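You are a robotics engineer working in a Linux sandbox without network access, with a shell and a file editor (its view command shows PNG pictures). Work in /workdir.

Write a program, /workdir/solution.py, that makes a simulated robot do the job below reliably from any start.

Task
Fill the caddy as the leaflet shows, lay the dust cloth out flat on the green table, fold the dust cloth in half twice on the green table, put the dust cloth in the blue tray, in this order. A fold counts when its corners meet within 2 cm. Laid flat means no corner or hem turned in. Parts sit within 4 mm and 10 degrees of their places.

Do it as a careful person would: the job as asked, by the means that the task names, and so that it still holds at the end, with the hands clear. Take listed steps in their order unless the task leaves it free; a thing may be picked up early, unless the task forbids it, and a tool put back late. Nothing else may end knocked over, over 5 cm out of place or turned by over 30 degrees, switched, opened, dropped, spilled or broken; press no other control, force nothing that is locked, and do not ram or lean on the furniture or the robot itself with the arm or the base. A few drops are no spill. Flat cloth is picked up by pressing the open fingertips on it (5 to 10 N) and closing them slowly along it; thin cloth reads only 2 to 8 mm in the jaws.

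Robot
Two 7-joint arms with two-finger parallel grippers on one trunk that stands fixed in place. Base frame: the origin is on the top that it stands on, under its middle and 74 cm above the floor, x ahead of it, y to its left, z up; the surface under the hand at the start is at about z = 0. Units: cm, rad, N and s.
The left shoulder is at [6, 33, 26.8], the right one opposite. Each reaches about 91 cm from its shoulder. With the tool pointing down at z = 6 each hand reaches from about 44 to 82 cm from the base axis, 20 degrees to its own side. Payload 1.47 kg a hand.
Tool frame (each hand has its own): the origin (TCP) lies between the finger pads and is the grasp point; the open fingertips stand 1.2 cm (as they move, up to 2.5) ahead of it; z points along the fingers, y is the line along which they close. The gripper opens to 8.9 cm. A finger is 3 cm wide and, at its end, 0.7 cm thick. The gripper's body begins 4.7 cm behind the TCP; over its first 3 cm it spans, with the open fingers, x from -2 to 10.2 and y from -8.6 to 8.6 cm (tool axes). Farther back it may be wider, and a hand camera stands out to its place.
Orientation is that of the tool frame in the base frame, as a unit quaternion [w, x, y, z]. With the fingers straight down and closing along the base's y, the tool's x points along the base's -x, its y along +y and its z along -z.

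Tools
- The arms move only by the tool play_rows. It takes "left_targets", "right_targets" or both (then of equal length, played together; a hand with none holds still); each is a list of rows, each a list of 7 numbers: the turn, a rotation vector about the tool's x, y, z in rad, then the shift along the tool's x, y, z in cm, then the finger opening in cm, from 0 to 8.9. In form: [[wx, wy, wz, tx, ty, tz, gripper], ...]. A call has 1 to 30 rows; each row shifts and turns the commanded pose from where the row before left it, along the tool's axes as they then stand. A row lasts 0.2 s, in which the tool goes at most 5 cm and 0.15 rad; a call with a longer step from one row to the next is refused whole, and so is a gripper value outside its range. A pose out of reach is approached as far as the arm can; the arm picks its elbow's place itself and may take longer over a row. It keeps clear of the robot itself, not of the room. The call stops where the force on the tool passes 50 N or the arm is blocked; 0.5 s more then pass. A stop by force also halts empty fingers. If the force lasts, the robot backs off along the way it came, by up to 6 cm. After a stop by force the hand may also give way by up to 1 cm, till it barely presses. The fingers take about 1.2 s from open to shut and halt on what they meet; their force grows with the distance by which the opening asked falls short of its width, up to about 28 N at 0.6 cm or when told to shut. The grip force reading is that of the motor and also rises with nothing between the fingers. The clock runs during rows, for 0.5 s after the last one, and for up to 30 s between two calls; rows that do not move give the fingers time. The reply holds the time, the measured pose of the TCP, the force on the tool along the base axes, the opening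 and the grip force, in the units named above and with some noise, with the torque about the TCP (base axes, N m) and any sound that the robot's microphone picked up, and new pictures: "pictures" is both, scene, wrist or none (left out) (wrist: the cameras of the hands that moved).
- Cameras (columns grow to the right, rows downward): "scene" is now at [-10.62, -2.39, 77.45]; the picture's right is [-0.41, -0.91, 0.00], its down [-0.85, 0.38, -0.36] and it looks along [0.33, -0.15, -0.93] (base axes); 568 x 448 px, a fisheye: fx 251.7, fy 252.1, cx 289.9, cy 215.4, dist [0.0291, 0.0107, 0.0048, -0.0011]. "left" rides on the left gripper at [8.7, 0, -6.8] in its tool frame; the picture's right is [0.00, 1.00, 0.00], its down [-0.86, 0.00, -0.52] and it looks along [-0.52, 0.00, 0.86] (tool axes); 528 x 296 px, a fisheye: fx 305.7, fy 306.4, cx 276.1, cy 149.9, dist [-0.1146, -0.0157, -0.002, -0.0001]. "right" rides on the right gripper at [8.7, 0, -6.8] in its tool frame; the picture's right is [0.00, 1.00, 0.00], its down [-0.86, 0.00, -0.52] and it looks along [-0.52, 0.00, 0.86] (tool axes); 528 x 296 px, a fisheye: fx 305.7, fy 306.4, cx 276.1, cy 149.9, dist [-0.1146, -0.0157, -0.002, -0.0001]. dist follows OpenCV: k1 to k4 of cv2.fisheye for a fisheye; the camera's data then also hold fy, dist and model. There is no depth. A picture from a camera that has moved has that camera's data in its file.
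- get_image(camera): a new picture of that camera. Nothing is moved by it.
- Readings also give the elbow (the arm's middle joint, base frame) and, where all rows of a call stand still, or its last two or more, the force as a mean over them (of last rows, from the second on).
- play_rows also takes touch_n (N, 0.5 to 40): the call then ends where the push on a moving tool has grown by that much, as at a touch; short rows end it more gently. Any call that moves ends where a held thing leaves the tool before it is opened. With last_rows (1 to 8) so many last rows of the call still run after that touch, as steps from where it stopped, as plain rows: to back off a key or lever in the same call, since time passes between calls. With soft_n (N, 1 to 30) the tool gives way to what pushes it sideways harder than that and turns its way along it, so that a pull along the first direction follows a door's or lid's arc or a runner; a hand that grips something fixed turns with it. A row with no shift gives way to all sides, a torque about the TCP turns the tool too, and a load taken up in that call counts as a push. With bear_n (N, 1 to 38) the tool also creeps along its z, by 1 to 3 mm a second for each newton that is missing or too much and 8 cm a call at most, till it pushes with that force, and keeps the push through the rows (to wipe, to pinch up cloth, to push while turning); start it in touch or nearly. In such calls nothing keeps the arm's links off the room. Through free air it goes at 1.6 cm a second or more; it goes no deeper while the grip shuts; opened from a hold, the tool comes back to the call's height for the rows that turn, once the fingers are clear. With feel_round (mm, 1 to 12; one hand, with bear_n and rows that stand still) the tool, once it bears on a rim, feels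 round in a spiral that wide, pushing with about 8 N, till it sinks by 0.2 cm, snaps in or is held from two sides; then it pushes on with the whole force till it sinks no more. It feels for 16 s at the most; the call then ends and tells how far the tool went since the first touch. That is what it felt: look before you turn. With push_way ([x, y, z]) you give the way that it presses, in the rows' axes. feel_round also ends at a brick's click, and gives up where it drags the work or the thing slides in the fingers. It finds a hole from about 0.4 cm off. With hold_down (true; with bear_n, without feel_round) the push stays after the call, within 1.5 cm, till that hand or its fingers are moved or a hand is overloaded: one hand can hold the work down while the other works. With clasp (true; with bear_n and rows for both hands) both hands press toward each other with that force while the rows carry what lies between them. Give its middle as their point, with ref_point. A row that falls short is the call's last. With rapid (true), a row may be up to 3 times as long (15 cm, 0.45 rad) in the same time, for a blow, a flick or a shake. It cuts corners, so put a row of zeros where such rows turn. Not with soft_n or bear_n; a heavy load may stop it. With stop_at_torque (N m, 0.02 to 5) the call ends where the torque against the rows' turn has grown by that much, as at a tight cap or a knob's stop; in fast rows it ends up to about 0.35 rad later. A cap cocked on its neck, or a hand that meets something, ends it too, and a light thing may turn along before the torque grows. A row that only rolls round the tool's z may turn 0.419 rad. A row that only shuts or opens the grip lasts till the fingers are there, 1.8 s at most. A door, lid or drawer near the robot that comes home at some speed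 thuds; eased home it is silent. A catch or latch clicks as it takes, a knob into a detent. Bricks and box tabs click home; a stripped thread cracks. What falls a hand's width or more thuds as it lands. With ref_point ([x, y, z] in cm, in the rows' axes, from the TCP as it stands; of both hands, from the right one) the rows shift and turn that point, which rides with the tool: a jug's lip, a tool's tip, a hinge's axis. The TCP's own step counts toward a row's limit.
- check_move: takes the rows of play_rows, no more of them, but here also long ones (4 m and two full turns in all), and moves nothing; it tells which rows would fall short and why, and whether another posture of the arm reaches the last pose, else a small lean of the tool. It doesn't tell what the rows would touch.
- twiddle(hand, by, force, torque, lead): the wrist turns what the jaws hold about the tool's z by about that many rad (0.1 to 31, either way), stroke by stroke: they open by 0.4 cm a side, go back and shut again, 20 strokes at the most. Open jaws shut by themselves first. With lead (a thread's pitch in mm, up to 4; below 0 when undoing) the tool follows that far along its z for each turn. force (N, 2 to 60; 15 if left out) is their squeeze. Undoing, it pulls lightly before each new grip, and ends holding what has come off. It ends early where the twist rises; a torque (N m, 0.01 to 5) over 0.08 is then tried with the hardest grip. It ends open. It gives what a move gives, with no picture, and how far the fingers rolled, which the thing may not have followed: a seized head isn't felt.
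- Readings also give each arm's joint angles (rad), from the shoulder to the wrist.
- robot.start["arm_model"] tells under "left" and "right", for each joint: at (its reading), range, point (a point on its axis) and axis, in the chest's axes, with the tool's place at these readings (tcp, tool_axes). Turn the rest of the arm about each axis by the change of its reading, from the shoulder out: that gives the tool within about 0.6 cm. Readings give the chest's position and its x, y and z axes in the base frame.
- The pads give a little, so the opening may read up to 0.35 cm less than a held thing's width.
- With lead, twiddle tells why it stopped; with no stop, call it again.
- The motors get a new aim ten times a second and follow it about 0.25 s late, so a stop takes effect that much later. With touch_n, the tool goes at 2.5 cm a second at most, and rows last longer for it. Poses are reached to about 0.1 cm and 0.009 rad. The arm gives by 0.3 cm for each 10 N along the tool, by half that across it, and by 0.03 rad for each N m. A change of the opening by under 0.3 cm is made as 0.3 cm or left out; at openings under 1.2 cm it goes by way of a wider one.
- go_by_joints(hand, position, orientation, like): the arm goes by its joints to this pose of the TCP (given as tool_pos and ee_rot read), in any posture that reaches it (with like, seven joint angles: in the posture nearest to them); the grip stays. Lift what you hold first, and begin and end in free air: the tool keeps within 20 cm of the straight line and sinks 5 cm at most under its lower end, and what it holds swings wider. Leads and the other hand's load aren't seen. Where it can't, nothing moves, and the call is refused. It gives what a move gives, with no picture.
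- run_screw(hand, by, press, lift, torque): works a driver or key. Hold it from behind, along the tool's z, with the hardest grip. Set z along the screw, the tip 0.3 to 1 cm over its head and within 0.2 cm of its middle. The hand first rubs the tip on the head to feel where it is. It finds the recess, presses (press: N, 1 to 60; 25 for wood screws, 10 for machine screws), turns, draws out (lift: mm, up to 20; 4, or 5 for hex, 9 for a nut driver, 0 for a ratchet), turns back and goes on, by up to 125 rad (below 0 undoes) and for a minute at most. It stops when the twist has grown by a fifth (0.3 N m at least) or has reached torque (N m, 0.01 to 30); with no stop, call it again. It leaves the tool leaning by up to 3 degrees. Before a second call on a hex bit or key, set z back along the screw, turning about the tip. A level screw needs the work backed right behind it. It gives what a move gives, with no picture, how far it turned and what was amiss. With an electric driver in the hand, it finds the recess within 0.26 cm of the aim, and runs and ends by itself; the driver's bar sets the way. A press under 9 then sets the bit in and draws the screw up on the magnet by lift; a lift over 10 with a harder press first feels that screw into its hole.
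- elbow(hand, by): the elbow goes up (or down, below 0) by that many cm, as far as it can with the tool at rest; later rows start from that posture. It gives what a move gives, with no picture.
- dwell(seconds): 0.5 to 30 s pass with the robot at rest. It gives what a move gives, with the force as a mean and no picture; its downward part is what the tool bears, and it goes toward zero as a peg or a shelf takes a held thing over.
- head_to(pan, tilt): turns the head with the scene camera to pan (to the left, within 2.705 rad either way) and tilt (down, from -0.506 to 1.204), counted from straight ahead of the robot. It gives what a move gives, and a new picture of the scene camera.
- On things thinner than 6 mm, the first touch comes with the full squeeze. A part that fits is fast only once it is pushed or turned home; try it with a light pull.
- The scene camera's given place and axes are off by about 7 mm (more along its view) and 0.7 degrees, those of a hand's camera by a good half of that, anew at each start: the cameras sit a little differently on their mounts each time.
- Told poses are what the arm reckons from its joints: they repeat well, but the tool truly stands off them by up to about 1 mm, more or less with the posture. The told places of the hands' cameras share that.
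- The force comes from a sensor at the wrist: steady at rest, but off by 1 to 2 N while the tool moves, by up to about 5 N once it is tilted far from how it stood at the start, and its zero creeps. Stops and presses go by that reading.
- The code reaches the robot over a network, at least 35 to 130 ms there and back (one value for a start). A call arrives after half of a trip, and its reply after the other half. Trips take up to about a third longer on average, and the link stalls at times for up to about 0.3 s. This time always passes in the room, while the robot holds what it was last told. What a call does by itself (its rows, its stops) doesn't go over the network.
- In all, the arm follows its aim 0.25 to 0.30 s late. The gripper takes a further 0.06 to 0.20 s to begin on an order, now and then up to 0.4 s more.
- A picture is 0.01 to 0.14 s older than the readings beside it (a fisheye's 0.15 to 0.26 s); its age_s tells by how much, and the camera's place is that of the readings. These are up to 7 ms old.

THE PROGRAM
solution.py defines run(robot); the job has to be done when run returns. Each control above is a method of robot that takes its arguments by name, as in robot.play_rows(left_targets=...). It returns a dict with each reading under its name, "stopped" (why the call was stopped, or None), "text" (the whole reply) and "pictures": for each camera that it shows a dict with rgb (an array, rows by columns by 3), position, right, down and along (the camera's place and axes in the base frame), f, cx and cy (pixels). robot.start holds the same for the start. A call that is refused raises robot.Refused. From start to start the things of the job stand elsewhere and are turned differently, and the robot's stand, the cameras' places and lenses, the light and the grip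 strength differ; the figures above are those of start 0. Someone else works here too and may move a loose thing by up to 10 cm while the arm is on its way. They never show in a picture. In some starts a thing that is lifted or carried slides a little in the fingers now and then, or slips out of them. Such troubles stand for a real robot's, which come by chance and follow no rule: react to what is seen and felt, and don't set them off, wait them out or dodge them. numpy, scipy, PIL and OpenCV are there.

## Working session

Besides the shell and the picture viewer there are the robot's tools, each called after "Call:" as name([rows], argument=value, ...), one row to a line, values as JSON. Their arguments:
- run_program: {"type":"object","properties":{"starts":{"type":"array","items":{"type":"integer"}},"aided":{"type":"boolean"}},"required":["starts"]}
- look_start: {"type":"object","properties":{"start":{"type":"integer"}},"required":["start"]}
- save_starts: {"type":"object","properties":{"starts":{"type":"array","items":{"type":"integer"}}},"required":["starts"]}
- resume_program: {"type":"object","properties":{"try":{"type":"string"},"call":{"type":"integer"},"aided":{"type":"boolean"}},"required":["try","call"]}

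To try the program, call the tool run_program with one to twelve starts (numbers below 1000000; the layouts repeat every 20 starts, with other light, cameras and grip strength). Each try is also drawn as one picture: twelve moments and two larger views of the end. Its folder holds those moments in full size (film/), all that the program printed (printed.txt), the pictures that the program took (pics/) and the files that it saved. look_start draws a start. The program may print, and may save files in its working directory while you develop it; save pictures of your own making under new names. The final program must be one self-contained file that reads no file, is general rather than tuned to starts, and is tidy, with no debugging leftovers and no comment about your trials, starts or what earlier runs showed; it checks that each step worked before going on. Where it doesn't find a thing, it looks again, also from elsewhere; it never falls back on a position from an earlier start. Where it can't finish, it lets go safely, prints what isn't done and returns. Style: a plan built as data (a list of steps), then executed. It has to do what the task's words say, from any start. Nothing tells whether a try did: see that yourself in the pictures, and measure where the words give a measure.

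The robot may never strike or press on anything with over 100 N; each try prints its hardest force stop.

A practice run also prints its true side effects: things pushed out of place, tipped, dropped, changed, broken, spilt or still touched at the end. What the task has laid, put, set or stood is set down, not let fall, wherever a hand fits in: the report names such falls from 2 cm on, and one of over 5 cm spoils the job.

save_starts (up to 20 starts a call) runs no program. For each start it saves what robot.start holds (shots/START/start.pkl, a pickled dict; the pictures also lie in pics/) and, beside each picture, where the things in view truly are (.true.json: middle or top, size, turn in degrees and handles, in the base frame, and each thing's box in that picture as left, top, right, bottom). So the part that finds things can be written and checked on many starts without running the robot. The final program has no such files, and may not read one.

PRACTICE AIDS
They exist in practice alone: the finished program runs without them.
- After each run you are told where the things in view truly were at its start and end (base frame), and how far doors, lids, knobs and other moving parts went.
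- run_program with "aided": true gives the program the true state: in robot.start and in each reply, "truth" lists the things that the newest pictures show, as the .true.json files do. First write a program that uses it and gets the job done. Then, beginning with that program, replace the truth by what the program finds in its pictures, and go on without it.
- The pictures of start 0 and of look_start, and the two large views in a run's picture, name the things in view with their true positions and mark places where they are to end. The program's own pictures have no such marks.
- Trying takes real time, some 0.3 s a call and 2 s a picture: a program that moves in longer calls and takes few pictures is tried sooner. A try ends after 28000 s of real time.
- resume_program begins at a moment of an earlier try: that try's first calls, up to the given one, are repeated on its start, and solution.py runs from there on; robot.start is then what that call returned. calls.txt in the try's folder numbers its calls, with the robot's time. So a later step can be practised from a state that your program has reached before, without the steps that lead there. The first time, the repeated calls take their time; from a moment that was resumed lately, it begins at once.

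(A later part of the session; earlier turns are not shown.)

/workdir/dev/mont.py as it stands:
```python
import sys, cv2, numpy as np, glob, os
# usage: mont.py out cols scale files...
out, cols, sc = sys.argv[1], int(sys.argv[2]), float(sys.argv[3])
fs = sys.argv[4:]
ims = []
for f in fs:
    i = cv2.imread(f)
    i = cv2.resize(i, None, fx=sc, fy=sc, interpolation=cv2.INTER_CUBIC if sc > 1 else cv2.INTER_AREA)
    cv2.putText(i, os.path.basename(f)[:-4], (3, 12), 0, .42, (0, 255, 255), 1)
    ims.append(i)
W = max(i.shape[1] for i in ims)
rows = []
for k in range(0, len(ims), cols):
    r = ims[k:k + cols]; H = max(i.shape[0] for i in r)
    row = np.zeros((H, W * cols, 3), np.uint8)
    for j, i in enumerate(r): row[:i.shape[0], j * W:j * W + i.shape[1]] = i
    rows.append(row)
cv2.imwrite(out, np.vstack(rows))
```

View /workdir/my/a.png

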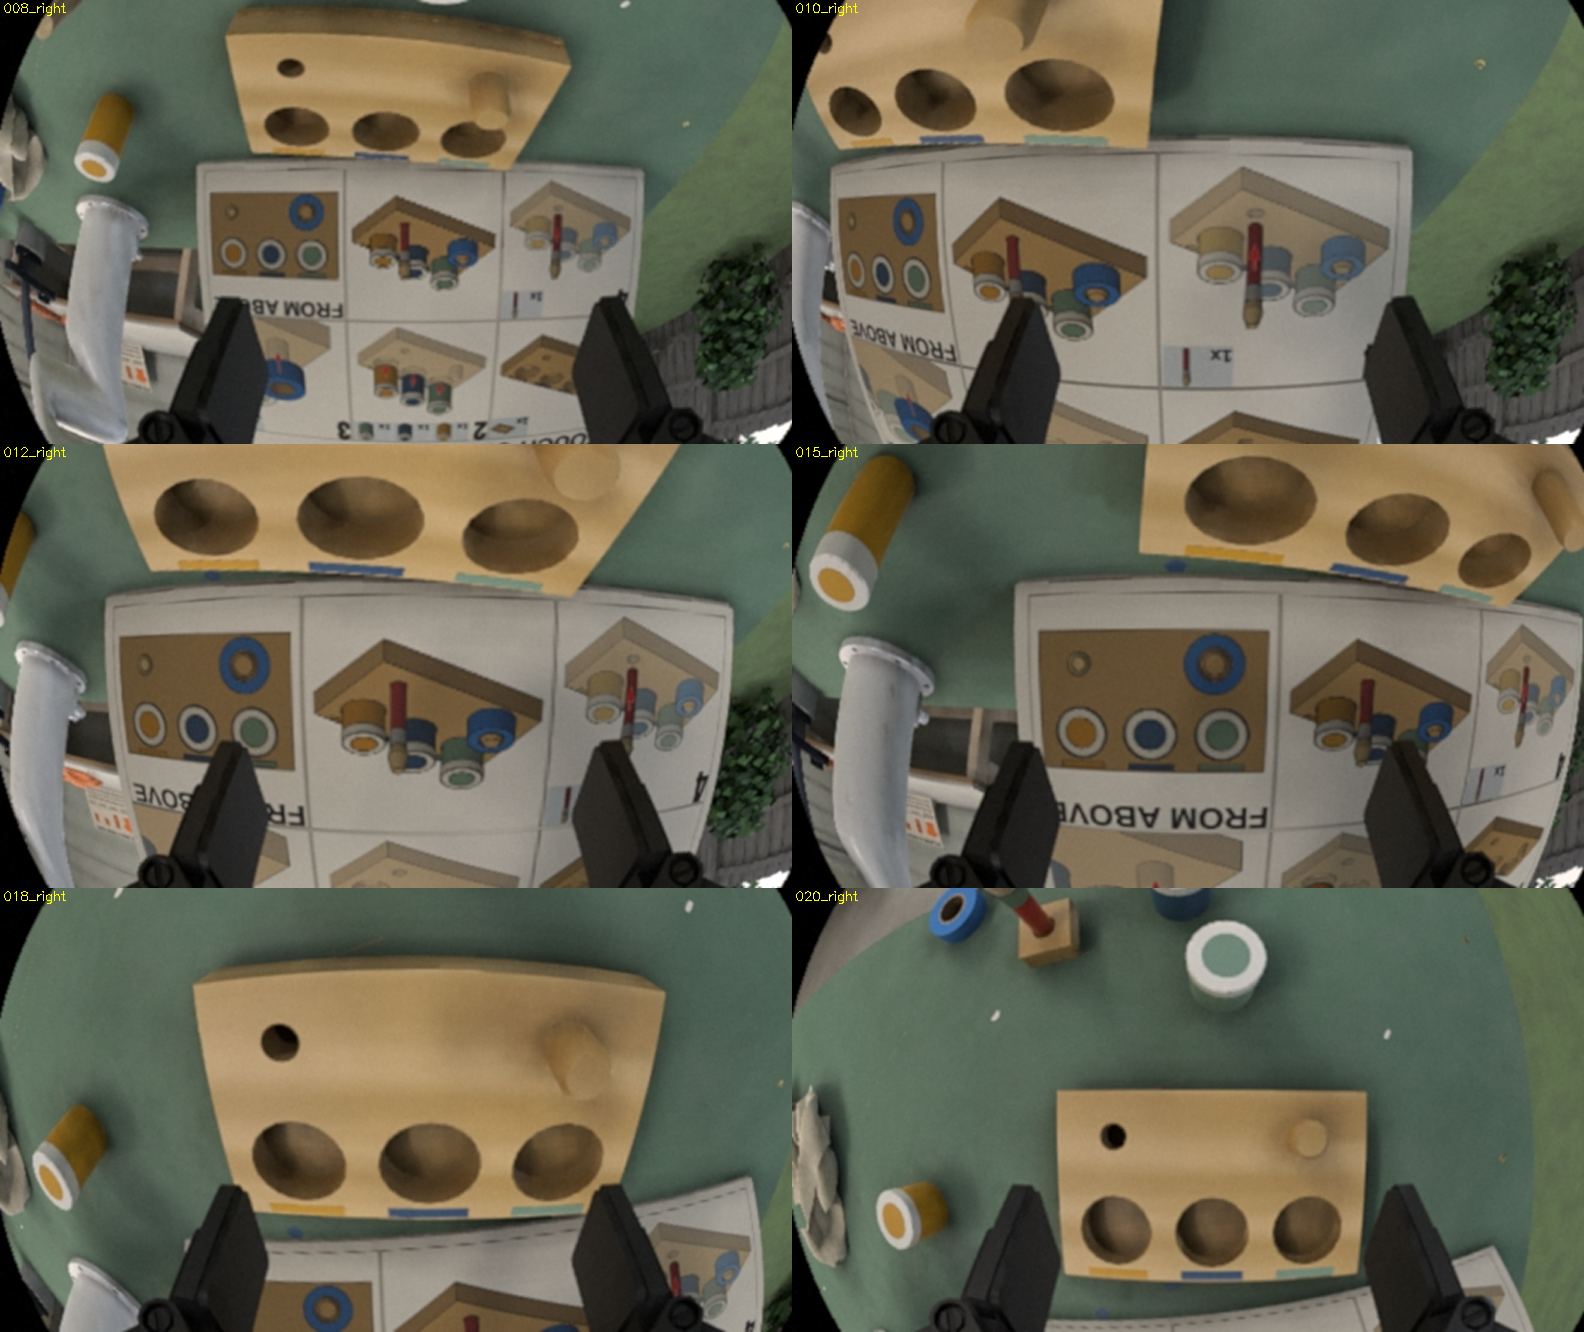

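View /workdir/my/b.png

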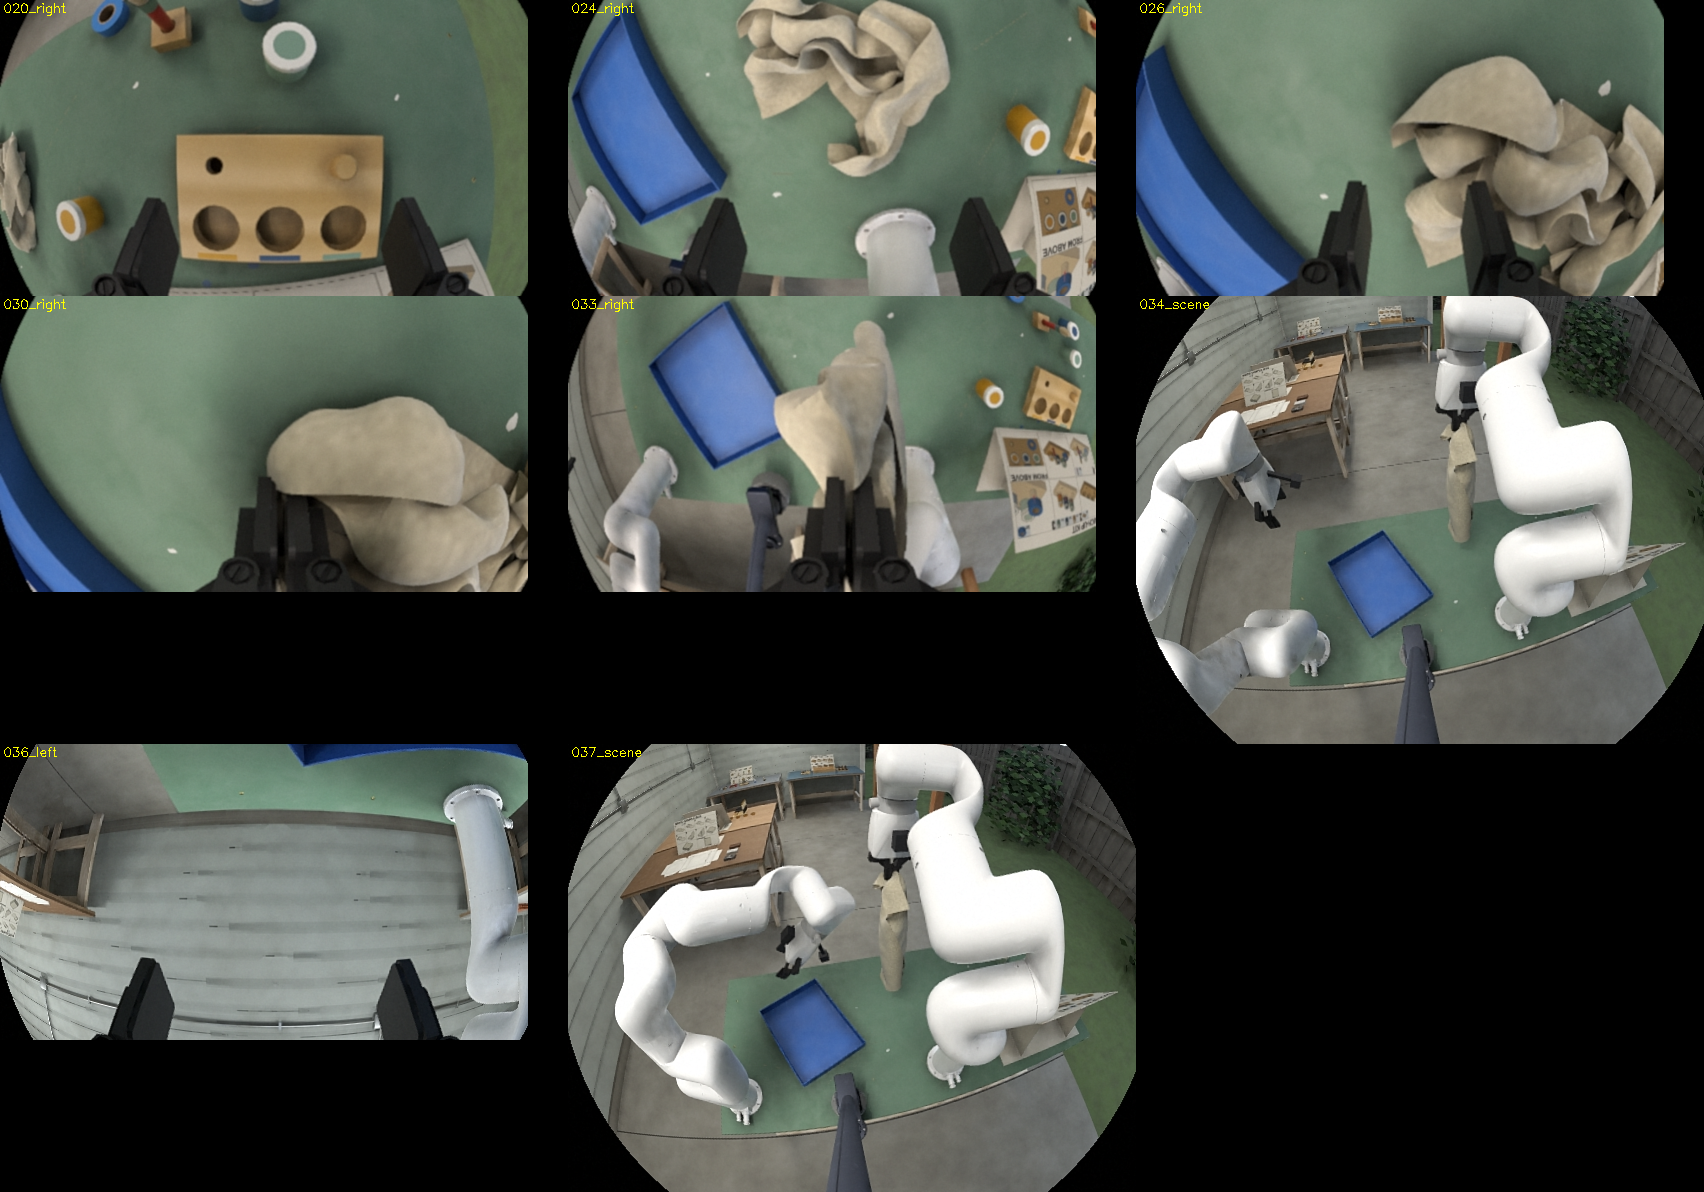

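```bash
cd /workdir
cat > dev/base1.py <<'EOF'
import math, time, pickle
import numpy as np, cv2
from scipy.spatial.transform import Rotation as Rot
np.set_printoptions(precision=2, suppress=True, linewidth=160)
def quat_to_R(q): return Rot.from_quat([q[1], q[2], q[3], q[0]]).as_matrix()
def R_to_quat(R):
    x, y, z, w = Rot.from_matrix(R).as_quat(); return [float(w), float(x), float(y), float(z)]
def rotv(v): return cv2.Rodrigues(np.asarray(v, float))[0]
def logR(R): return Rot.from_matrix(R).as_rotvec()
DOWN = np.diag([-1.0, 1.0, -1.0])
def tool(yaw=0, pitch=0, roll=0):
    return rotv([0, 0, math.radians(yaw)]) @ DOWN @ rotv([0, math.radians(pitch), 0]) @ rotv([math.radians(roll),0,0])

class Bot:
    def __init__(s, robot):
        s.r = robot; s.last = robot.start
        s.grip = {h: (0 if robot.start[h + '_finger_force'] > 15 else min(8.9, robot.start[h + '_grip_width'] + .02)) for h in ('left', 'right')}
        s.cmd = {h: s.pose(h) for h in s.grip}
    def pose(s, h): return np.array(s.last[h + '_tool_pos']), quat_to_R(s.last[h + '_ee_rot'])
    def path(s, ways, step=4.5, turn=0.14, hold=0, quiet=False, **kw):
        """ways: list of {hand: (p, R[, grip])}"""
        hands = sorted({h for w in ways for h in w}); rows = {h: [] for h in hands}
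        for goals in ways:
            n = 1; plans = {}
            st = goals.get('step', step) if False else step
            for h in hands:
                g = goals.get(h, (None, None))
                p0, R0 = s.cmd[h]; p1 = p0 if g[0] is None else np.array(g[0], float); R1 = R0 if g[1] is None else g[1]
                w = logR(R0.T @ R1)
                n = max(n, math.ceil(np.linalg.norm(p1 - p0) / st), math.ceil(np.linalg.norm(w) / turn))
                if len(g) > 2: s.grip[h] = g[2]
                plans[h] = (p0, R0, p1, w); s.cmd[h] = (p1, R1)
            for h, (p0, R0, p1, w) in plans.items():
                rows[h] += [[*map(float, w / n), *map(float, (R0 @ rotv(w * i / n)).T @ (p1 - p0) / n), s.grip[h]] for i in range(n)]
        for h in hands: rows[h] += [[0, 0, 0, 0, 0, 0, s.grip[h]]] * hold
        for i in range(0, len(rows[hands[0]]), 30):
            t0 = time.time()
            s.last = s.r.play_rows(**{h + '_targets': r[i:i + 30] for h, r in rows.items()}, **kw)
            odd = [l for l in s.last['text'].split('\n') if 'reach' in l or 'sound' in l or 'short' in l]
            if not quiet or odd or s.last['stopped']:
                print('move', *[f"{h[0]} {s.pose(h)[0]} e{np.linalg.norm(s.pose(h)[0]-s.cmd[h][0]):.2f} F{s.last[h+'_ft_force']} w{s.last[h+'_grip_width']} elb{s.last[h+'_elbow']}" for h in hands], 't', s.last['t'], 'real %.1f' % (time.time() - t0), (s.last['stopped'] or '')[:90], *odd)
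            if s.last['stopped'] or any('reach' in l for l in odd):
                for h in hands: s.cmd[h] = s.pose(h)
                break
        return s.last
    def move(s, goals, **kw): return s.path([goals], **kw)
    def pic(s, c):
        r = s.r.get_image(camera=c); s.truth = r.get('truth', [])
        return r['pictures'][c]
    def cloth(s, c='scene'):
        s.pic(c)
        for t in s.truth:
            if t['name'] == 'dust cloth':
                print('CLOTH', t['own_corners'], 'open', t['lies_open'], 'top', t['top_z'], {k: v for k, v in t.items() if k not in ('name','own_corners','lies_open','top_z','corners','centre','box')}); return np.array(t['own_corners'])
EOF
cat > dev/kin.py <<'EOF'
import numpy as np, cv2, pickle
exec(open('/workdir/dev/base1.py').read())
class Arm:
    def __init__(s, start, h):
        m = start['arm_model'][h]; s.q0 = np.array(m['at']); s.lim = np.array(m['range'])
        s.pt = np.array(m['point']) + [0, 0, 26.8]; s.ax = np.array(m['axis']); s.ax /= np.linalg.norm(s.ax, axis=1)[:, None]
        s.tcp = np.array(m['tcp']) + [0, 0, 26.8]; s.R = np.array(m['tool_axes']).T
    def fk(s, q):
        R = np.eye(3); t = np.zeros(3); P = []; A = []
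        for i in range(7):
            P.append(R @ s.pt[i] + t); A.append(R @ s.ax[i])
            Ri = rotv(s.ax[i] * (q[i] - s.q0[i])); t = t + R @ (s.pt[i] - Ri @ s.pt[i]); R = R @ Ri
        return R @ s.tcp + t, R @ s.R, np.array(P), np.array(A)
    def ik(s, p, R, q, n=60):
        q = np.array(q, float)
        for k in range(n):
            p0, R0, P, A = s.fk(q)
            e = np.r_[p - p0, 30 * cv2.Rodrigues(R @ R0.T)[0].ravel()]
            J = np.vstack([np.cross(A, p0 - P).T, 30 * A.T])
            Ji = J.T @ np.linalg.inv(J @ J.T + 1.0 * np.eye(6))
            d = Ji @ e + (np.eye(7) - Ji @ J) @ (-0.3 * q * [0, 0, 1, 0, 1, 0, 0]) * (k < n - 15)
            q = np.clip(q + d * min(1, .4 / (np.abs(d).max() + 1e-9)), s.lim[:, 0] + .03, s.lim[:, 1] - .03)
        return q, np.linalg.norm(e)
if __name__ == '__main__':
    st = pickle.load(open('/workdir/shots/0/start.pkl', 'rb'))
    a = Arm(st, 'right'); print(a.fk([-1.033, -0.953, 1.665, 2.545, 1.258, 1.019, -0.318])[:3])
    for r in [12, 15, 18, 20, 22, 25, 30, 40, 50, 60, 65, 70, 73, 76, 80, 85, 88]:
        out = []
        for tilt in [-45, -30, -15, 0, 15, 30, 45, 60]:
            q, e = a.ik(np.array([6 + r, -33, 2.5]), tool(180, tilt), [0, 0, 0, 2, 0, 1, 0])
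            out.append('ok %.1f' % q[3] if e < .1 else '------')
        print(r, out)
    print(tool(180, 30)[:, 2])
EOF
python3 dev/kin.py
```

```text
(array([ 36.6 , -14.47,   2.86]), array([[ 1.,  0.,  0.],
       [ 0., -1., -0.],
       [ 0.,  0., -1.]]), array([[  6.  , -33.  ,  26.8 ],
       [  6.  , -33.  ,  26.8 ],
       [ -6.24, -12.49,  43.78],
       [ -1.89,  -9.57,  43.37],
       [ 29.34, -12.07,  27.52],
       [ 29.34, -12.07,  27.52],
       [ 36.57, -14.46,  17.84]]))
12 ['ok 2.8', 'ok 3.0', '------', '------', '------', '------', '------', '------']
15 ['ok 2.7', 'ok 2.9', '------', '------', '------', '------', '------', '------']
18 ['ok 2.6', 'ok 2.8', 'ok 3.0', '------', '------', '------', '------', '------']
20 ['ok 2.5', 'ok 2.7', 'ok 3.0', '------', '------', '------', '------', '------']
22 ['ok 2.4', 'ok 2.7', 'ok 2.9', 'ok 3.1', '------', '------', '------', '------']
25 ['ok 2.3', 'ok 2.6', 'ok 2.8', 'ok 3.0', '------', '------', '------', '------']
30 ['ok 2.1', 'ok 2.4', 'ok 2.6', 'ok 2.9', 'ok 3.1', '------', '------', '------']
40 ['ok 1.7', 'ok 2.0', 'ok 2.3', 'ok 2.5', 'ok 2.7', 'ok 2.9', 'ok 2.9', 'ok 2.8']
50 ['ok 1.0', 'ok 1.5', 'ok 1.8', 'ok 2.1', 'ok 2.4', 'ok 2.5', 'ok 2.6', 'ok 2.6']
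60 ['------', '------', 'ok 1.3', 'ok 1.7', 'ok 2.0', 'ok 2.2', 'ok 2.3', 'ok 2.2']
65 ['------', '------', 'ok 0.7', 'ok 1.4', 'ok 1.7', 'ok 1.9', 'ok 2.1', 'ok 2.1']
70 ['------', '------', '------', 'ok 1.0', 'ok 1.4', 'ok 1.7', 'ok 1.8', 'ok 1.9']
73 ['------', '------', '------', '------', 'ok 1.2', 'ok 1.6', 'ok 1.7', 'ok 1.7']
76 ['------', '------', '------', '------', 'ok 1.0', 'ok 1.4', 'ok 1.5', 'ok 1.6']
80 ['------', '------', '------', '------', '------', 'ok 1.1', 'ok 1.3', 'ok 1.3']
85 ['------', '------', '------', '------', '------', '------', 'ok 0.8', 'ok 0.9']
88 ['------', '------', '------', '------', '------', '------', '------', '------']
[ 0.5  -0.   -0.87]
```

```bash
cd /workdir; cat dev/base1.py > solution.py; cat >> solution.py <<'EOF'

def run(robot):
    b = Bot(robot)
    b.move({'right': ([6.9, -73, 38], tool(0)), 'left': ([40, 0, 30], tool(60))})
    b.move({'right': ([45, -65, 38], tool(90)), 'left': ([28.8, -16.4, 14], tool(156), 4)})
    b.pic('left')
    b.move({'left': ([28.8, -16.4, 5], None, 4)})
    b.pic('left')
    b.move({'left': ([28.8, -16.4, 0], None, 4)}, step=0.4, touch_n=3)
    b.move({'left': (None, None, 0)})
    b.pic('left')
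    b.move({'left': ([32, -12, 62], None)}, step=3, hold=3)
    b.cloth()
    robot.head_to(pan=-0.2, tilt=0.8)
    b.move({'right': ([45, -55, 30], tool(90))})
    b.move({'right': ([36, -45, 22], tool(270, 0))})
    b.move({'right': ([34, -40, 25], tool(270, -65))})
    for k in range(6):
        b.pic('right'); b.cloth()
        b.move({'left': (None, tool(156 + 30 - 45 * k))}, turn=.1, hold=3)
    b.pic('right'); b.cloth()
EOF
```

```text
(no output)
```

Call:
run_program(starts=[0], aided=true)

```text
start 0: the program ran to its end; ended at 46 s after 34 calls; force stops 0; side effects: none; picture: runs/005_start0/film.png
truly, at the start (base frame, cm): touch-up caddy middle [26.6, -72.2, 2.7], turned 82.0 degrees; green paint sample middle [40.1, -74.8, 3.0], turned 171.0 degrees; blue paint sample middle [47.4, -73.0, 3.0], turned 150.0 degrees; yellow paint sample middle [26.9, -48.6, 3.0], turned 2.0 degrees; small tape roll middle [51.1, -54.1, 1.2], turned -79.0 degrees; round sash brush middle [46.0, -63.0, 6.9], turned 90.0 degrees; dust cloth middle [33.0, -25.5, 2.4], its own corners [[36.5, -13.3, 0.4], [27.0, -15.6, 1.7], [22.8, -23.0, 0.1], [36.8, -32.9, 0.1]], 22% lying open; green table top [24.0, -30.0, 0.0], turned 90.0 degrees; blue tray top [26.5, 8.8, 0.4], turned 116.0 degrees; leaflet middle [7.3, -74.4, 13.3], turned 89.0 degrees; blue tray middle [26.5, 8.8, 1.8], turned 116.0 degrees
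truly, at the end (base frame, cm): touch-up caddy middle [26.6, -72.2, 2.7], turned 82.0 degrees; green paint sample middle [40.1, -74.8, 3.0], turned 171.0 degrees; blue paint sample middle [47.4, -73.0, 3.0], turned 150.0 degrees; yellow paint sample middle [26.9, -48.6, 3.0], turned 2.0 degrees; small tape roll middle [51.1, -54.1, 1.2], turned -79.0 degrees; round sash brush middle [46.0, -63.0, 6.9], turned 90.0 degrees; dust cloth middle [33.0, -25.4, 2.4], its own corners [[36.1, -13.3, 0.1], [26.4, -15.5, 0.1], [22.8, -23.0, 0.1], [36.8, -32.9, 0.1]], 22% lying open; green table top [24.0, -30.0, 0.0], turned 90.0 degrees; blue tray top [26.5, 8.8, 0.4], turned 116.0 degrees
 20.81, 52.52] r [ 45.09 -64.89  38.02] e0.14 F[-0.2, -0.1, 0.1] w8.88 elb[12.11, -39.02, 55.29] t 5.2 real 2.7 
move l [ 28.8  -16.36   4.9 ] e0.11 F[-0.3, 0.2, -0.2] w3.96 elb[17.1, 17.78, 49.91] t 6.3 real 1.1 
move l [ 28.8  -16.45   2.65] e2.65 F[-0.2, -0.1, 1.1] w3.96 elb[17.6, 16.9, 49.0] t 8.6 real 4.2 stopped in row 8 (left hand): the force on the tool changed by as much as was asked; the c
move l [ 28.8  -16.37   2.67] e0.08 F[-0.4, 0.4, 1.2] w0.0 elb[17.59, 16.99, 49.09] t 14.2 real 11.7 
move l [ 31.21 -12.86  49.15] e12.90 F[-0.2, -0.1, -0.1] w0.0 elb[16.09, 15.2, 48.4] t 18.2 real 5.6  left hand out of reach, approached as far as the arm can: row 16 (row 16: the arm is stretched; short by 1.0 cm and 0.0 rad)
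CLOTH [[36.1, -13.3, 0.1], [26.4, -15.5, 0.1], [22.8, -23.0, 0.1], [36.8, -32.9, 0.1]] open 0.22 top 7.0 {}
move r [ 45.1  -54.96  30.  ] e0.11 F[0.0, 0.1, -0.1] w8.88 elb[8.4, -33.1, 56.47] t 21.3 real 1.5 
move r [ 36.13 -44.89  21.93] e0.18 F[0.2, -0.1, 0.1] w8.88 elb[-2.51, -29.21, 55.1] t 26.6 real 5.3 
move r [ 34.15 -39.91  24.9 ] e0.20 F[0.5, -0.4, 0.3] w8.88 elb[-5.08, -20.89, 51.6] t 29.0 real 3.1 
CLOTH [[36.1, -13.3, 0.1], [26.4, -15.5, 0.1], [22.8, -23.0, 0.1], [36.8, -32.9, 0.1]] open 0.22 top 7.0 {}
move l [ 31.17 -12.84  49.17] e0.05 F[-0.3, 0.2, 0.2] w0.0 elb[16.1, 14.9, 48.21] t 31.5 real 2.1 
CLOTH [[36.1, -13.3, 0.1], [26.4, -15.5, 0.1], [22.8, -23.0, 0.1], [36.8, -32.9, 0.1]] open 0.22 top 7.0 {}
move l [ 31.18 -12.84  49.11] e0.05 F[-0.5, 0.3, 0.1] w0.0 elb[16.11, 14.78, 48.09] t 34.4 real 2.9 
CLOTH [[36.1, -13.3, 0.1], [26.4, -15.5, 0.1], [22.8, -23.0, 0.1], [36.8, -32.9, 0.1]] open 0.22 top 7.0 {}
move l [ 31.19 -12.83  49.1 ] e0.06 F[-0.2, 0.6, -0.2] w0.0 elb[16.1, 14.9, 48.2] t 37.2 real 2.5 
CLOTH [[36.1, -13.3, 0.1], [26.4, -15.5, 0.1], [22.8, -23.0, 0.1], [36.8, -32.9, 0.1]] open 0.22 top 7.0 {}
move l [ 31.19 -12.82  49.12] e0.05 F[-0.2, 0.0, -0.3] w0.0 elb[16.11, 14.81, 48.12] t 40.1 real 2.7 
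CLOTH [[36.1, -13.3, 0.1], [26.4, -15.5, 0.1], [22.8, -23.0, 0.1], [36.8, -32.9, 0.1]] open 0.22 top 7.0 {}
move l [ 31.16 -12.83  49.14] e0.06 F[-0.3, 0.1, -0.2] w0.0 elb[16.1, 14.9, 48.21] t 43.0 real 3.0 
CLOTH [[36.1, -13.3, 0.1], [26.4, -15.5, 0.1], [22.8, -23.0, 0.1], [36.8, -32.9, 0.1]] open 0.22 top 7.0 {}
move l [ 31.19 -12.82  49.14] e0.05 F[-0.4, 0.6, -0.4] w0.0 elb[16.1, 14.8, 48.0] t 45.8 real 2.4 
CLOTH [[36.1, -13.3, 0.1], [26.4, -15.5, 0.1], [22.8, -23.0, 0.1], [36.8, -32.9, 0.1]] open 0.22 top 7.0 {}
```

```bash
cd /workdir/runs/005_start0/pics; python3 /workdir/dev/mont.py /workdir/my/a.png 3 1 $(ls *_left.png | sed -n '2,4p')
```

```text
(no output)
```

View /workdir/my/a.png

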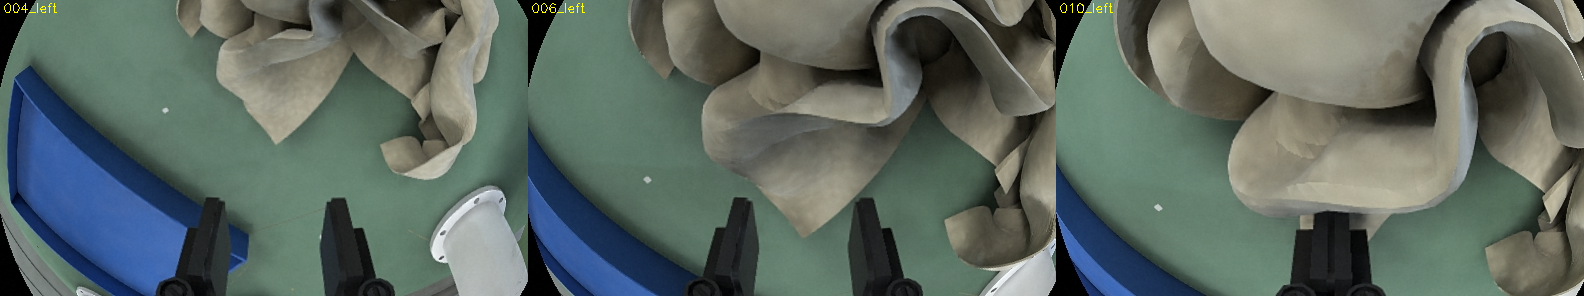

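```bash
cd /workdir; cat >> dev/base1.py <<'EOF'
    def pinch(s, h, w0=4, bear=7, n=10, **kw):
        p, R = s.cmd[h]
        s.move({h: ([p[0], p[1], 1.0], None, w0)}, step=0.4, touch_n=3)
        rows = [[0]*6 + [w0]] * 3 + [[0]*6 + [float(g)] for g in np.linspace(w0, 0, n + 1)[1:]] + [[0]*7] * 2
        t0 = time.time()
        s.last = s.r.play_rows(**{h + '_targets': rows}, bear_n=bear, **kw); s.grip[h] = 0
        s.cmd[h] = (s.pose(h)[0], R)
        print('pinch', s.pose(h)[0], s.last[h + '_ft_force'], 'w', s.last[h + '_grip_width'], 't', s.last['t'], 'real %.1f' % (time.time() - t0), s.last['stopped'])
EOF
cat dev/base1.py > solution.py; cat >> solution.py <<'EOF'

def run(robot):
    b = Bot(robot)
    b.pinch('left')
    b.pic('left')
    b.move({'left': ([28.8, -16.4, 8], None)}, step=2)
    b.pic('left')
    b.move({'left': ([32, -2, 58], None)}, step=3, hold=3)
    b.cloth()
    robot.head_to(pan=-0.2, tilt=0.8)
    b.move({'right': ([45, -55, 30], tool(90))})
    b.move({'right': ([36, -45, 22], tool(270, 0))})
    b.move({'right': ([34, -32, 22], tool(270, 65))})
    for k in range(6):
        b.pic('right'); b.cloth()
        b.move({'left': (None, tool(156 + 30 - 45 * k))}, turn=.1, hold=3)
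    b.pic('right'); b.cloth()
EOF
cat runs/005_start0/calls.txt | head -6
```

```text
1 2.2 s play_rows
2 5.2 s play_rows
3 5.2 s get_image
4 6.3 s play_rows
5 6.4 s get_image
6 8.6 s play_rows
```

Call:
resume_program(try="runs/005_start0", call=4, aided=true)

```text
start 0: the program ran to its end; ended at 47 s after 31 calls; force stops 0; side effects: none; picture: runs/006_start0/film.png
truly, at the start (base frame, cm): touch-up caddy middle [26.6, -72.2, 2.7], turned 82.0 degrees; green paint sample middle [40.1, -74.8, 3.0], turned 171.0 degrees; blue paint sample middle [47.4, -73.0, 3.0], turned 150.0 degrees; yellow paint sample middle [26.9, -48.6, 3.0], turned 2.0 degrees; small tape roll middle [51.1, -54.1, 1.2], turned -79.0 degrees; round sash brush middle [46.0, -63.0, 6.9], turned 90.0 degrees; dust cloth middle [33.0, -25.5, 2.4], its own corners [[36.5, -13.3, 0.4], [27.0, -15.6, 1.7], [22.8, -23.0, 0.1], [36.8, -32.9, 0.1]], 22% lying open; green table top [24.0, -30.0, 0.0], turned 90.0 degrees; blue tray top [26.5, 8.8, 0.4], turned 116.0 degrees; leaflet middle [7.3, -74.4, 13.3], turned 89.0 degrees; blue tray middle [26.5, 8.8, 1.8], turned 116.0 degrees
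truly, at the end (base frame, cm): touch-up caddy middle [26.6, -72.2, 2.7], turned 82.0 degrees; green paint sample middle [40.1, -74.8, 3.0], turned 171.0 degrees; blue paint sample middle [47.4, -73.0, 3.0], turned 150.0 degrees; yellow paint sample middle [26.9, -48.6, 3.0], turned 2.0 degrees; dust cloth middle [32.9, -25.5, 2.4], its own corners [[35.8, -13.4, 0.1], [26.1, -17.1, 0.1], [22.8, -23.0, 0.1], [36.8, -32.9, 0.1]], 22% lying open; green table top [24.0, -30.0, 0.0], turned 90.0 degrees; blue tray top [26.5, 8.8, 0.4], turned 116.0 degrees
move l [ 28.83 -16.41   2.67] e1.67 F[-0.1, 0.0, 1.2] w3.96 elb[17.62, 16.9, 49.02] t 8.5 real 3.5 stopped in row 8 (left hand): the force on the tool changed by as much as was asked; the c
pinch [ 28.9  -16.53   2.65] [-0.5, 0.8, 6.5] w 0.0 t 14.7 real 18.9 None
move l [ 28.73 -16.22   7.53] e0.51 F[-0.5, 0.2, -0.1] w0.0 elb[16.21, 18.99, 51.0] t 15.9 real 3.4 
move l [31.71 -1.98 56.27] e1.75 F[-0.3, 0.3, 0.1] w0.0 elb[15.91, 19.78, 51.61] t 20.4 real 6.6  left hand out of reach, approached as far as the arm can: row 18 (row 18: the arm is stretched; short by 1.2 cm and 0.0 rad)
CLOTH [[35.8, -13.4, 0.1], [26.1, -17.1, 0.1], [22.8, -23.0, 0.1], [36.8, -32.9, 0.1]] open 0.22 top 7.0 {}
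move r [ 44.95 -54.98  30.05] e0.07 F[0.4, -0.1, -0.1] w8.88 elb[8.29, -33.0, 56.5] t 22.9 real 1.4 
move r [ 36.01 -44.97  21.96] e0.05 F[0.2, 0.1, 0.0] w8.88 elb[-2.6, -29.21, 55.08] t 28.1 real 6.6 
move r [ 34.05 -32.02  22.  ] e0.05 F[-0.4, 0.6, -1.6] w8.88 elb[5.1, -34.8, 56.5] t 30.4 real 4.1 
CLOTH [[35.8, -13.4, 0.1], [26.1, -17.1, 0.1], [22.8, -23.0, 0.1], [36.8, -32.9, 0.1]] open 0.22 top 7.0 {}
move l [31.7  -1.93 56.24] e0.06 F[-0.5, 0.4, 0.1] w0.0 elb[15.81, 19.92, 51.7] t 32.9 real 3.4 
CLOTH [[35.8, -13.4, 0.1], [26.1, -17.1, 0.1], [22.8, -23.0, 0.1], [36.8, -32.9, 0.1]] open 0.22 top 7.0 {}
move l [31.69 -1.94 56.26] e0.05 F[-0.3, -0.1, 0.0] w0.0 elb[15.71, 20.0, 51.79] t 35.9 real 3.3 
CLOTH [[35.8, -13.4, 0.1], [26.1, -17.1, 0.1], [22.8, -23.0, 0.1], [36.8, -32.9, 0.1]] open 0.22 top 7.0 {}
move l [31.7  -1.95 56.24] e0.04 F[-0.5, 0.2, 0.2] w0.0 elb[15.79, 20.12, 51.78] t 38.8 real 3.7 
CLOTH [[35.8, -13.4, 0.1], [26.1, -17.1, 0.1], [22.8, -23.0, 0.1], [36.8, -32.9, 0.1]] open 0.22 top 7.0 {}
move l [31.67 -1.96 56.22] e0.07 F[-0.2, 0.4, 0.0] w0.0 elb[15.91, 19.99, 51.72] t 41.6 real 2.9 
CLOTH [[35.8, -13.4, 0.1], [26.1, -17.1, 0.1], [22.8, -23.0, 0.1], [36.8, -32.9, 0.1]] open 0.22 top 7.0 {}
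move l [31.67 -1.94 56.22] e0.08 F[-0.5, 0.3, -0.2] w0.0 elb[16.0, 19.92, 51.59] t 44.5 real 3.2 
CLOTH [[35.8, -13.4, 0.1], [26.1, -17.1, 0.1], [22.8, -23.0, 0.1], [36.8, -32.9, 0.1]] open 0.22 top 7.0 {}
move l [31.68 -1.94 56.23] e0.06 F[-0.5, 0.3, -0.3] w0.0 elb[16.1, 19.8, 51.49] t 47.4 real 2.5 
CLOTH [[35.8, -13.4, 0.1], [26.1, -17.1, 0.1], [22.8, -23.0, 0.1], [36.8, -32.9, 0.1]] open 0.22 top 7.0 {}
```

```bash
cd /workdir/runs/006_start0/pics; python3 /workdir/dev/mont.py /workdir/my/a.png 2 1.4 $(ls *_left.png | tail -2); ls; cat ../calls.txt | head -8
```

```text
009_left.json
009_left.png
011_left.json
011_left.png
014_scene.json
014_scene.png
015_scene.json
015_scene.png
020_right.json
020_right.png
021_scene.json
021_scene.png
023_right.json
023_right.png
024_scene.json
024_scene.png
026_right.json
026_right.png
027_scene.json
027_scene.png
029_right.json
029_right.png
030_scene.json
030_scene.png
032_right.json
032_right.png
033_scene.json
033_scene.png
035_right.json
035_right.png
036_scene.json
036_scene.png
038_right.json
038_right.png
039_scene.json
039_scene.png
1 2.2 s play_rows
2 5.2 s play_rows
3 5.2 s get_image
4 6.3 s play_rows
5 8.5 s play_rows
6 14.7 s play_rows
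7 14.7 s get_image
8 15.9 s play_rows
```

View /workdir/my/a.png

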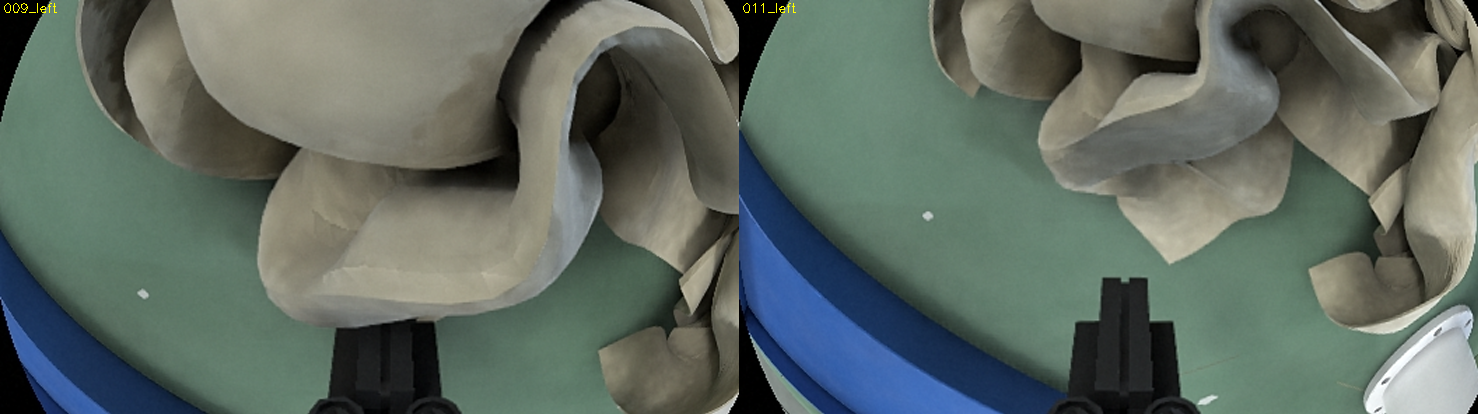

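```bash
cd /workdir; python3 -c "import mujoco; print(mujoco.__version__)"; cat runs/004_start0/calls.txt | tail -8; cat dev/base1.py > solution.py; cat >> solution.py <<'EOF'

def run(robot):
    b = Bot(robot)
    b.move({'right': ([40, -14, 56], None)}, step=3, hold=5)
    c = b.cloth(); low = c[np.argmin(c[:, 2])]
    az = math.degrees(math.atan2(low[1] - 33, low[0] - 6)); u = np.array([math.cos(math.radians(az)), math.sin(math.radians(az)), 0])
    g = low + [0, 0, 2.0]
    b.move({'left': (g - 15 * u + [0, 0, 3], tool(az + 180, 80), 7)})
    b.pic('left')
    b.move({'left': (g - 7 * u + [0, 0, 1], None, 7)})
    b.pic('left')
    b.move({'left': (g - 1 * u, None, 7)}, step=2, hold=1)
    b.pic('left')
    b.move({'left': (None, None, 0)})
    b.pic('left'); b.cloth()
    b.move({'left': (g + [0, 6, 15], None), 'right': ([40, -22, 45], None)}, step=2)
    b.move({'right': (None, None, 6)}, hold=3)
    b.cloth()
    b.move({'right': ([40, -45, 45], None), 'left': ([36, -8, 62], tool(az + 180, 30))}, step=2.5, hold=4)
    b.cloth(); b.pic('left')
    b.move({'right': ([38, -48, 28], tool(270, 0))})
    b.move({'right': ([36, -38, 24], tool(270, 65))})
    for k in range(5):
        b.pic('right'); b.cloth()
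        b.move({'left': (None, tool(az + 180, 30) @ rotv([0, 0, .7 * (k + 1)]))}, turn=.1, hold=3)
    b.pic('right'); b.cloth()
EOF
```

```text
3.10.0
24 32.5 s play_rows
25 32.6 s get_image
26 37.0 s play_rows
27 37.0 s get_image
28 38.2 s head_to
29 40.2 s play_rows
30 40.2 s get_image
31 40.2 s get_image
```

Call:
resume_program(try="runs/004_start0", call=28, aided=true)

```text
start 0: the program ran to its end; ended at 82 s after 36 calls; force stops 0; side effects: kit cloth is still touched; picture: runs/007_start0/film.png
truly, at the start (base frame, cm): touch-up caddy middle [26.6, -72.2, 2.7], turned 82.0 degrees; green paint sample middle [40.1, -74.8, 3.0], turned 171.0 degrees; blue paint sample middle [47.4, -73.0, 3.0], turned 150.0 degrees; yellow paint sample middle [26.9, -48.6, 3.0], turned 2.0 degrees; small tape roll middle [51.1, -54.1, 1.2], turned -79.0 degrees; round sash brush middle [46.0, -63.0, 6.9], turned 90.0 degrees; dust cloth middle [33.0, -25.5, 2.4], its own corners [[36.5, -13.3, 0.4], [27.0, -15.6, 1.7], [22.8, -23.0, 0.1], [36.8, -32.9, 0.1]], 22% lying open; green table top [24.0, -30.0, 0.0], turned 90.0 degrees; blue tray top [26.5, 8.8, 0.4], turned 116.0 degrees; leaflet middle [7.3, -74.4, 13.3], turned 89.0 degrees; blue tray middle [26.5, 8.8, 1.8], turned 116.0 degrees
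truly, at the end (base frame, cm): touch-up caddy middle [26.6, -72.2, 2.7], turned 82.0 degrees; green paint sample middle [40.1, -74.8, 3.0], turned 171.0 degrees; blue paint sample middle [47.4, -73.0, 3.0], turned 150.0 degrees; yellow paint sample middle [26.9, -48.6, 3.0], turned 2.0 degrees; small tape roll middle [51.1, -54.1, 1.2], turned -79.0 degrees; round sash brush middle [46.0, -63.0, 6.9], turned 90.0 degrees; dust cloth middle [36.0, -6.5, 35.6], its own corners [[34.8, -10.1, 20.4], [39.0, -2.7, 10.1], [35.7, -11.1, 33.0], [36.9, -10.5, 60.9]], 13% lying open; green table top [24.0, -30.0, 0.0], turned 90.0 degrees; blue tray top [26.5, 8.8, 0.4], turned 116.0 degrees
5, -0.2] w7.0 elb[15.4, 20.52, 52.12] t 44.5 real 13.7 
move l [32.66 -8.33 17.99] e0.05 F[0.2, 2.1, -0.5] w7.0 elb[17.5, 17.79, 49.59] t 45.7 real 4.2 
move l [ 35.89 -13.4   17.01] e0.05 F[0.5, 2.1, 0.0] w7.0 elb[18.71, 16.2, 47.89] t 47.3 real 5.0 
move l [ 35.89 -13.38  16.99] e0.04 F[0.4, 1.7, -0.5] w0.33 elb[18.79, 16.2, 47.8] t 53.0 real 16.5 
CLOTH [[39.6, -13.0, 52.5], [33.0, -11.4, 49.6], [38.6, -21.0, 17.8], [36.9, -14.8, 14.5]] open 0.09 top 57.6 {}
move l [36.44 -8.15 31.97] e0.07 F[0.4, 1.8, -0.8] w0.33 elb[8.61, 29.99, 56.31] r [ 40.05 -21.96  44.96] e0.08 F[0.2, 0.1, -0.5] w0.33 elb[1.61, -19.3, 52.9] t 55.4 real 10.7 
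move r [ 40.06 -21.96  44.95] e0.09 F[0.3, 0.1, -0.2] w6.01 elb[1.71, -19.28, 52.9] t 57.8 real 7.7 
CLOTH [[41.6, -17.6, 0.1], [26.4, -30.9, 0.1], [43.6, -9.9, 7.9], [37.5, -9.6, 29.5]] open 0.27 top 34.6 {}
move l [36.05 -8.06 61.98] e0.08 F[-0.3, 1.0, -0.8] w0.33 elb[9.3, 27.99, 56.0] r [ 40.06 -44.96  44.9 ] e0.12 F[0.3, 0.0, -0.2] w6.01 elb[5.2, -25.61, 55.61] t 61.8 real 11.6 
CLOTH [[39.5, -6.6, 24.3], [31.8, -13.7, 13.7], [38.6, -11.9, 34.9], [35.7, -7.4, 59.1]] open 0.14 top 63.1 {}
move r [ 38.04 -47.95  27.81] e0.20 F[0.1, 0.2, -0.2] w6.01 elb[1.3, -26.49, 55.49] t 64.8 real 8.3 
move r [ 36.18 -37.87  23.9 ] e0.24 F[-0.2, 0.4, -1.4] w6.01 elb[9.28, -36.19, 56.2] t 67.2 real 6.1 
CLOTH [[38.7, -7.1, 24.3], [31.9, -13.6, 13.7], [38.7, -11.2, 34.9], [35.7, -7.4, 59.1]] open 0.13 top 63.1 {}
move l [36.06 -8.09 61.98] e0.11 F[-0.2, 1.1, -0.6] w0.33 elb[9.29, 27.8, 55.92] t 69.8 real 6.5 
CLOTH [[37.6, -10.2, 23.1], [29.7, -8.8, 12.8], [36.7, -15.2, 34.2], [37.1, -7.1, 59.4]] open 0.13 top 62.9 {}
move l [36.06 -8.07 61.96] e0.10 F[-0.5, 0.9, -0.5] w0.33 elb[9.39, 27.89, 55.89] t 72.5 real 6.9 
CLOTH [[35.4, -11.9, 21.5], [34.5, -4.4, 11.4], [33.1, -13.3, 33.7], [38.1, -7.7, 59.9]] open 0.13 top 62.4 {}
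move l [36.03 -8.09 62.  ] e0.09 F[-0.3, 1.0, -0.5] w0.33 elb[9.41, 28.01, 55.91] t 75.2 real 8.1 
CLOTH [[35.5, -11.2, 20.9], [36.9, -3.7, 10.6], [33.4, -11.8, 33.3], [38.4, -8.8, 60.6]] open 0.12 top 62.2 {}
move l [36.05 -8.08 62.  ] e0.09 F[-0.2, 1.0, -0.7] w0.33 elb[9.4, 28.0, 56.0] t 78.1 real 7.6 
CLOTH [[35.3, -10.6, 20.7], [37.0, -2.5, 10.2], [35.3, -10.7, 33.0], [37.9, -9.9, 61.0]] open 0.13 top 62.4 {}
move l [36.08 -8.06 62.01] e0.10 F[0.0, 0.9, -0.6] w0.33 elb[23.39, 27.1, 50.3] t 82.2 real 12.5 
CLOTH [[34.8, -10.1, 20.4], [39.0, -2.7, 10.1], [35.8, -11.1, 33.0], [36.9, -10.5, 60.9]] open 0.13 top 62.3 {}
```

```bash
cd /workdir/runs/007_start0/pics; python3 /workdir/dev/mont.py /workdir/my/a.png 3 1 $(ls *_left.png | tail -5) $(ls *_right.png | tail -6) $(ls *_scene.png | tail -3|head -1)
```

```text
(no output)
```

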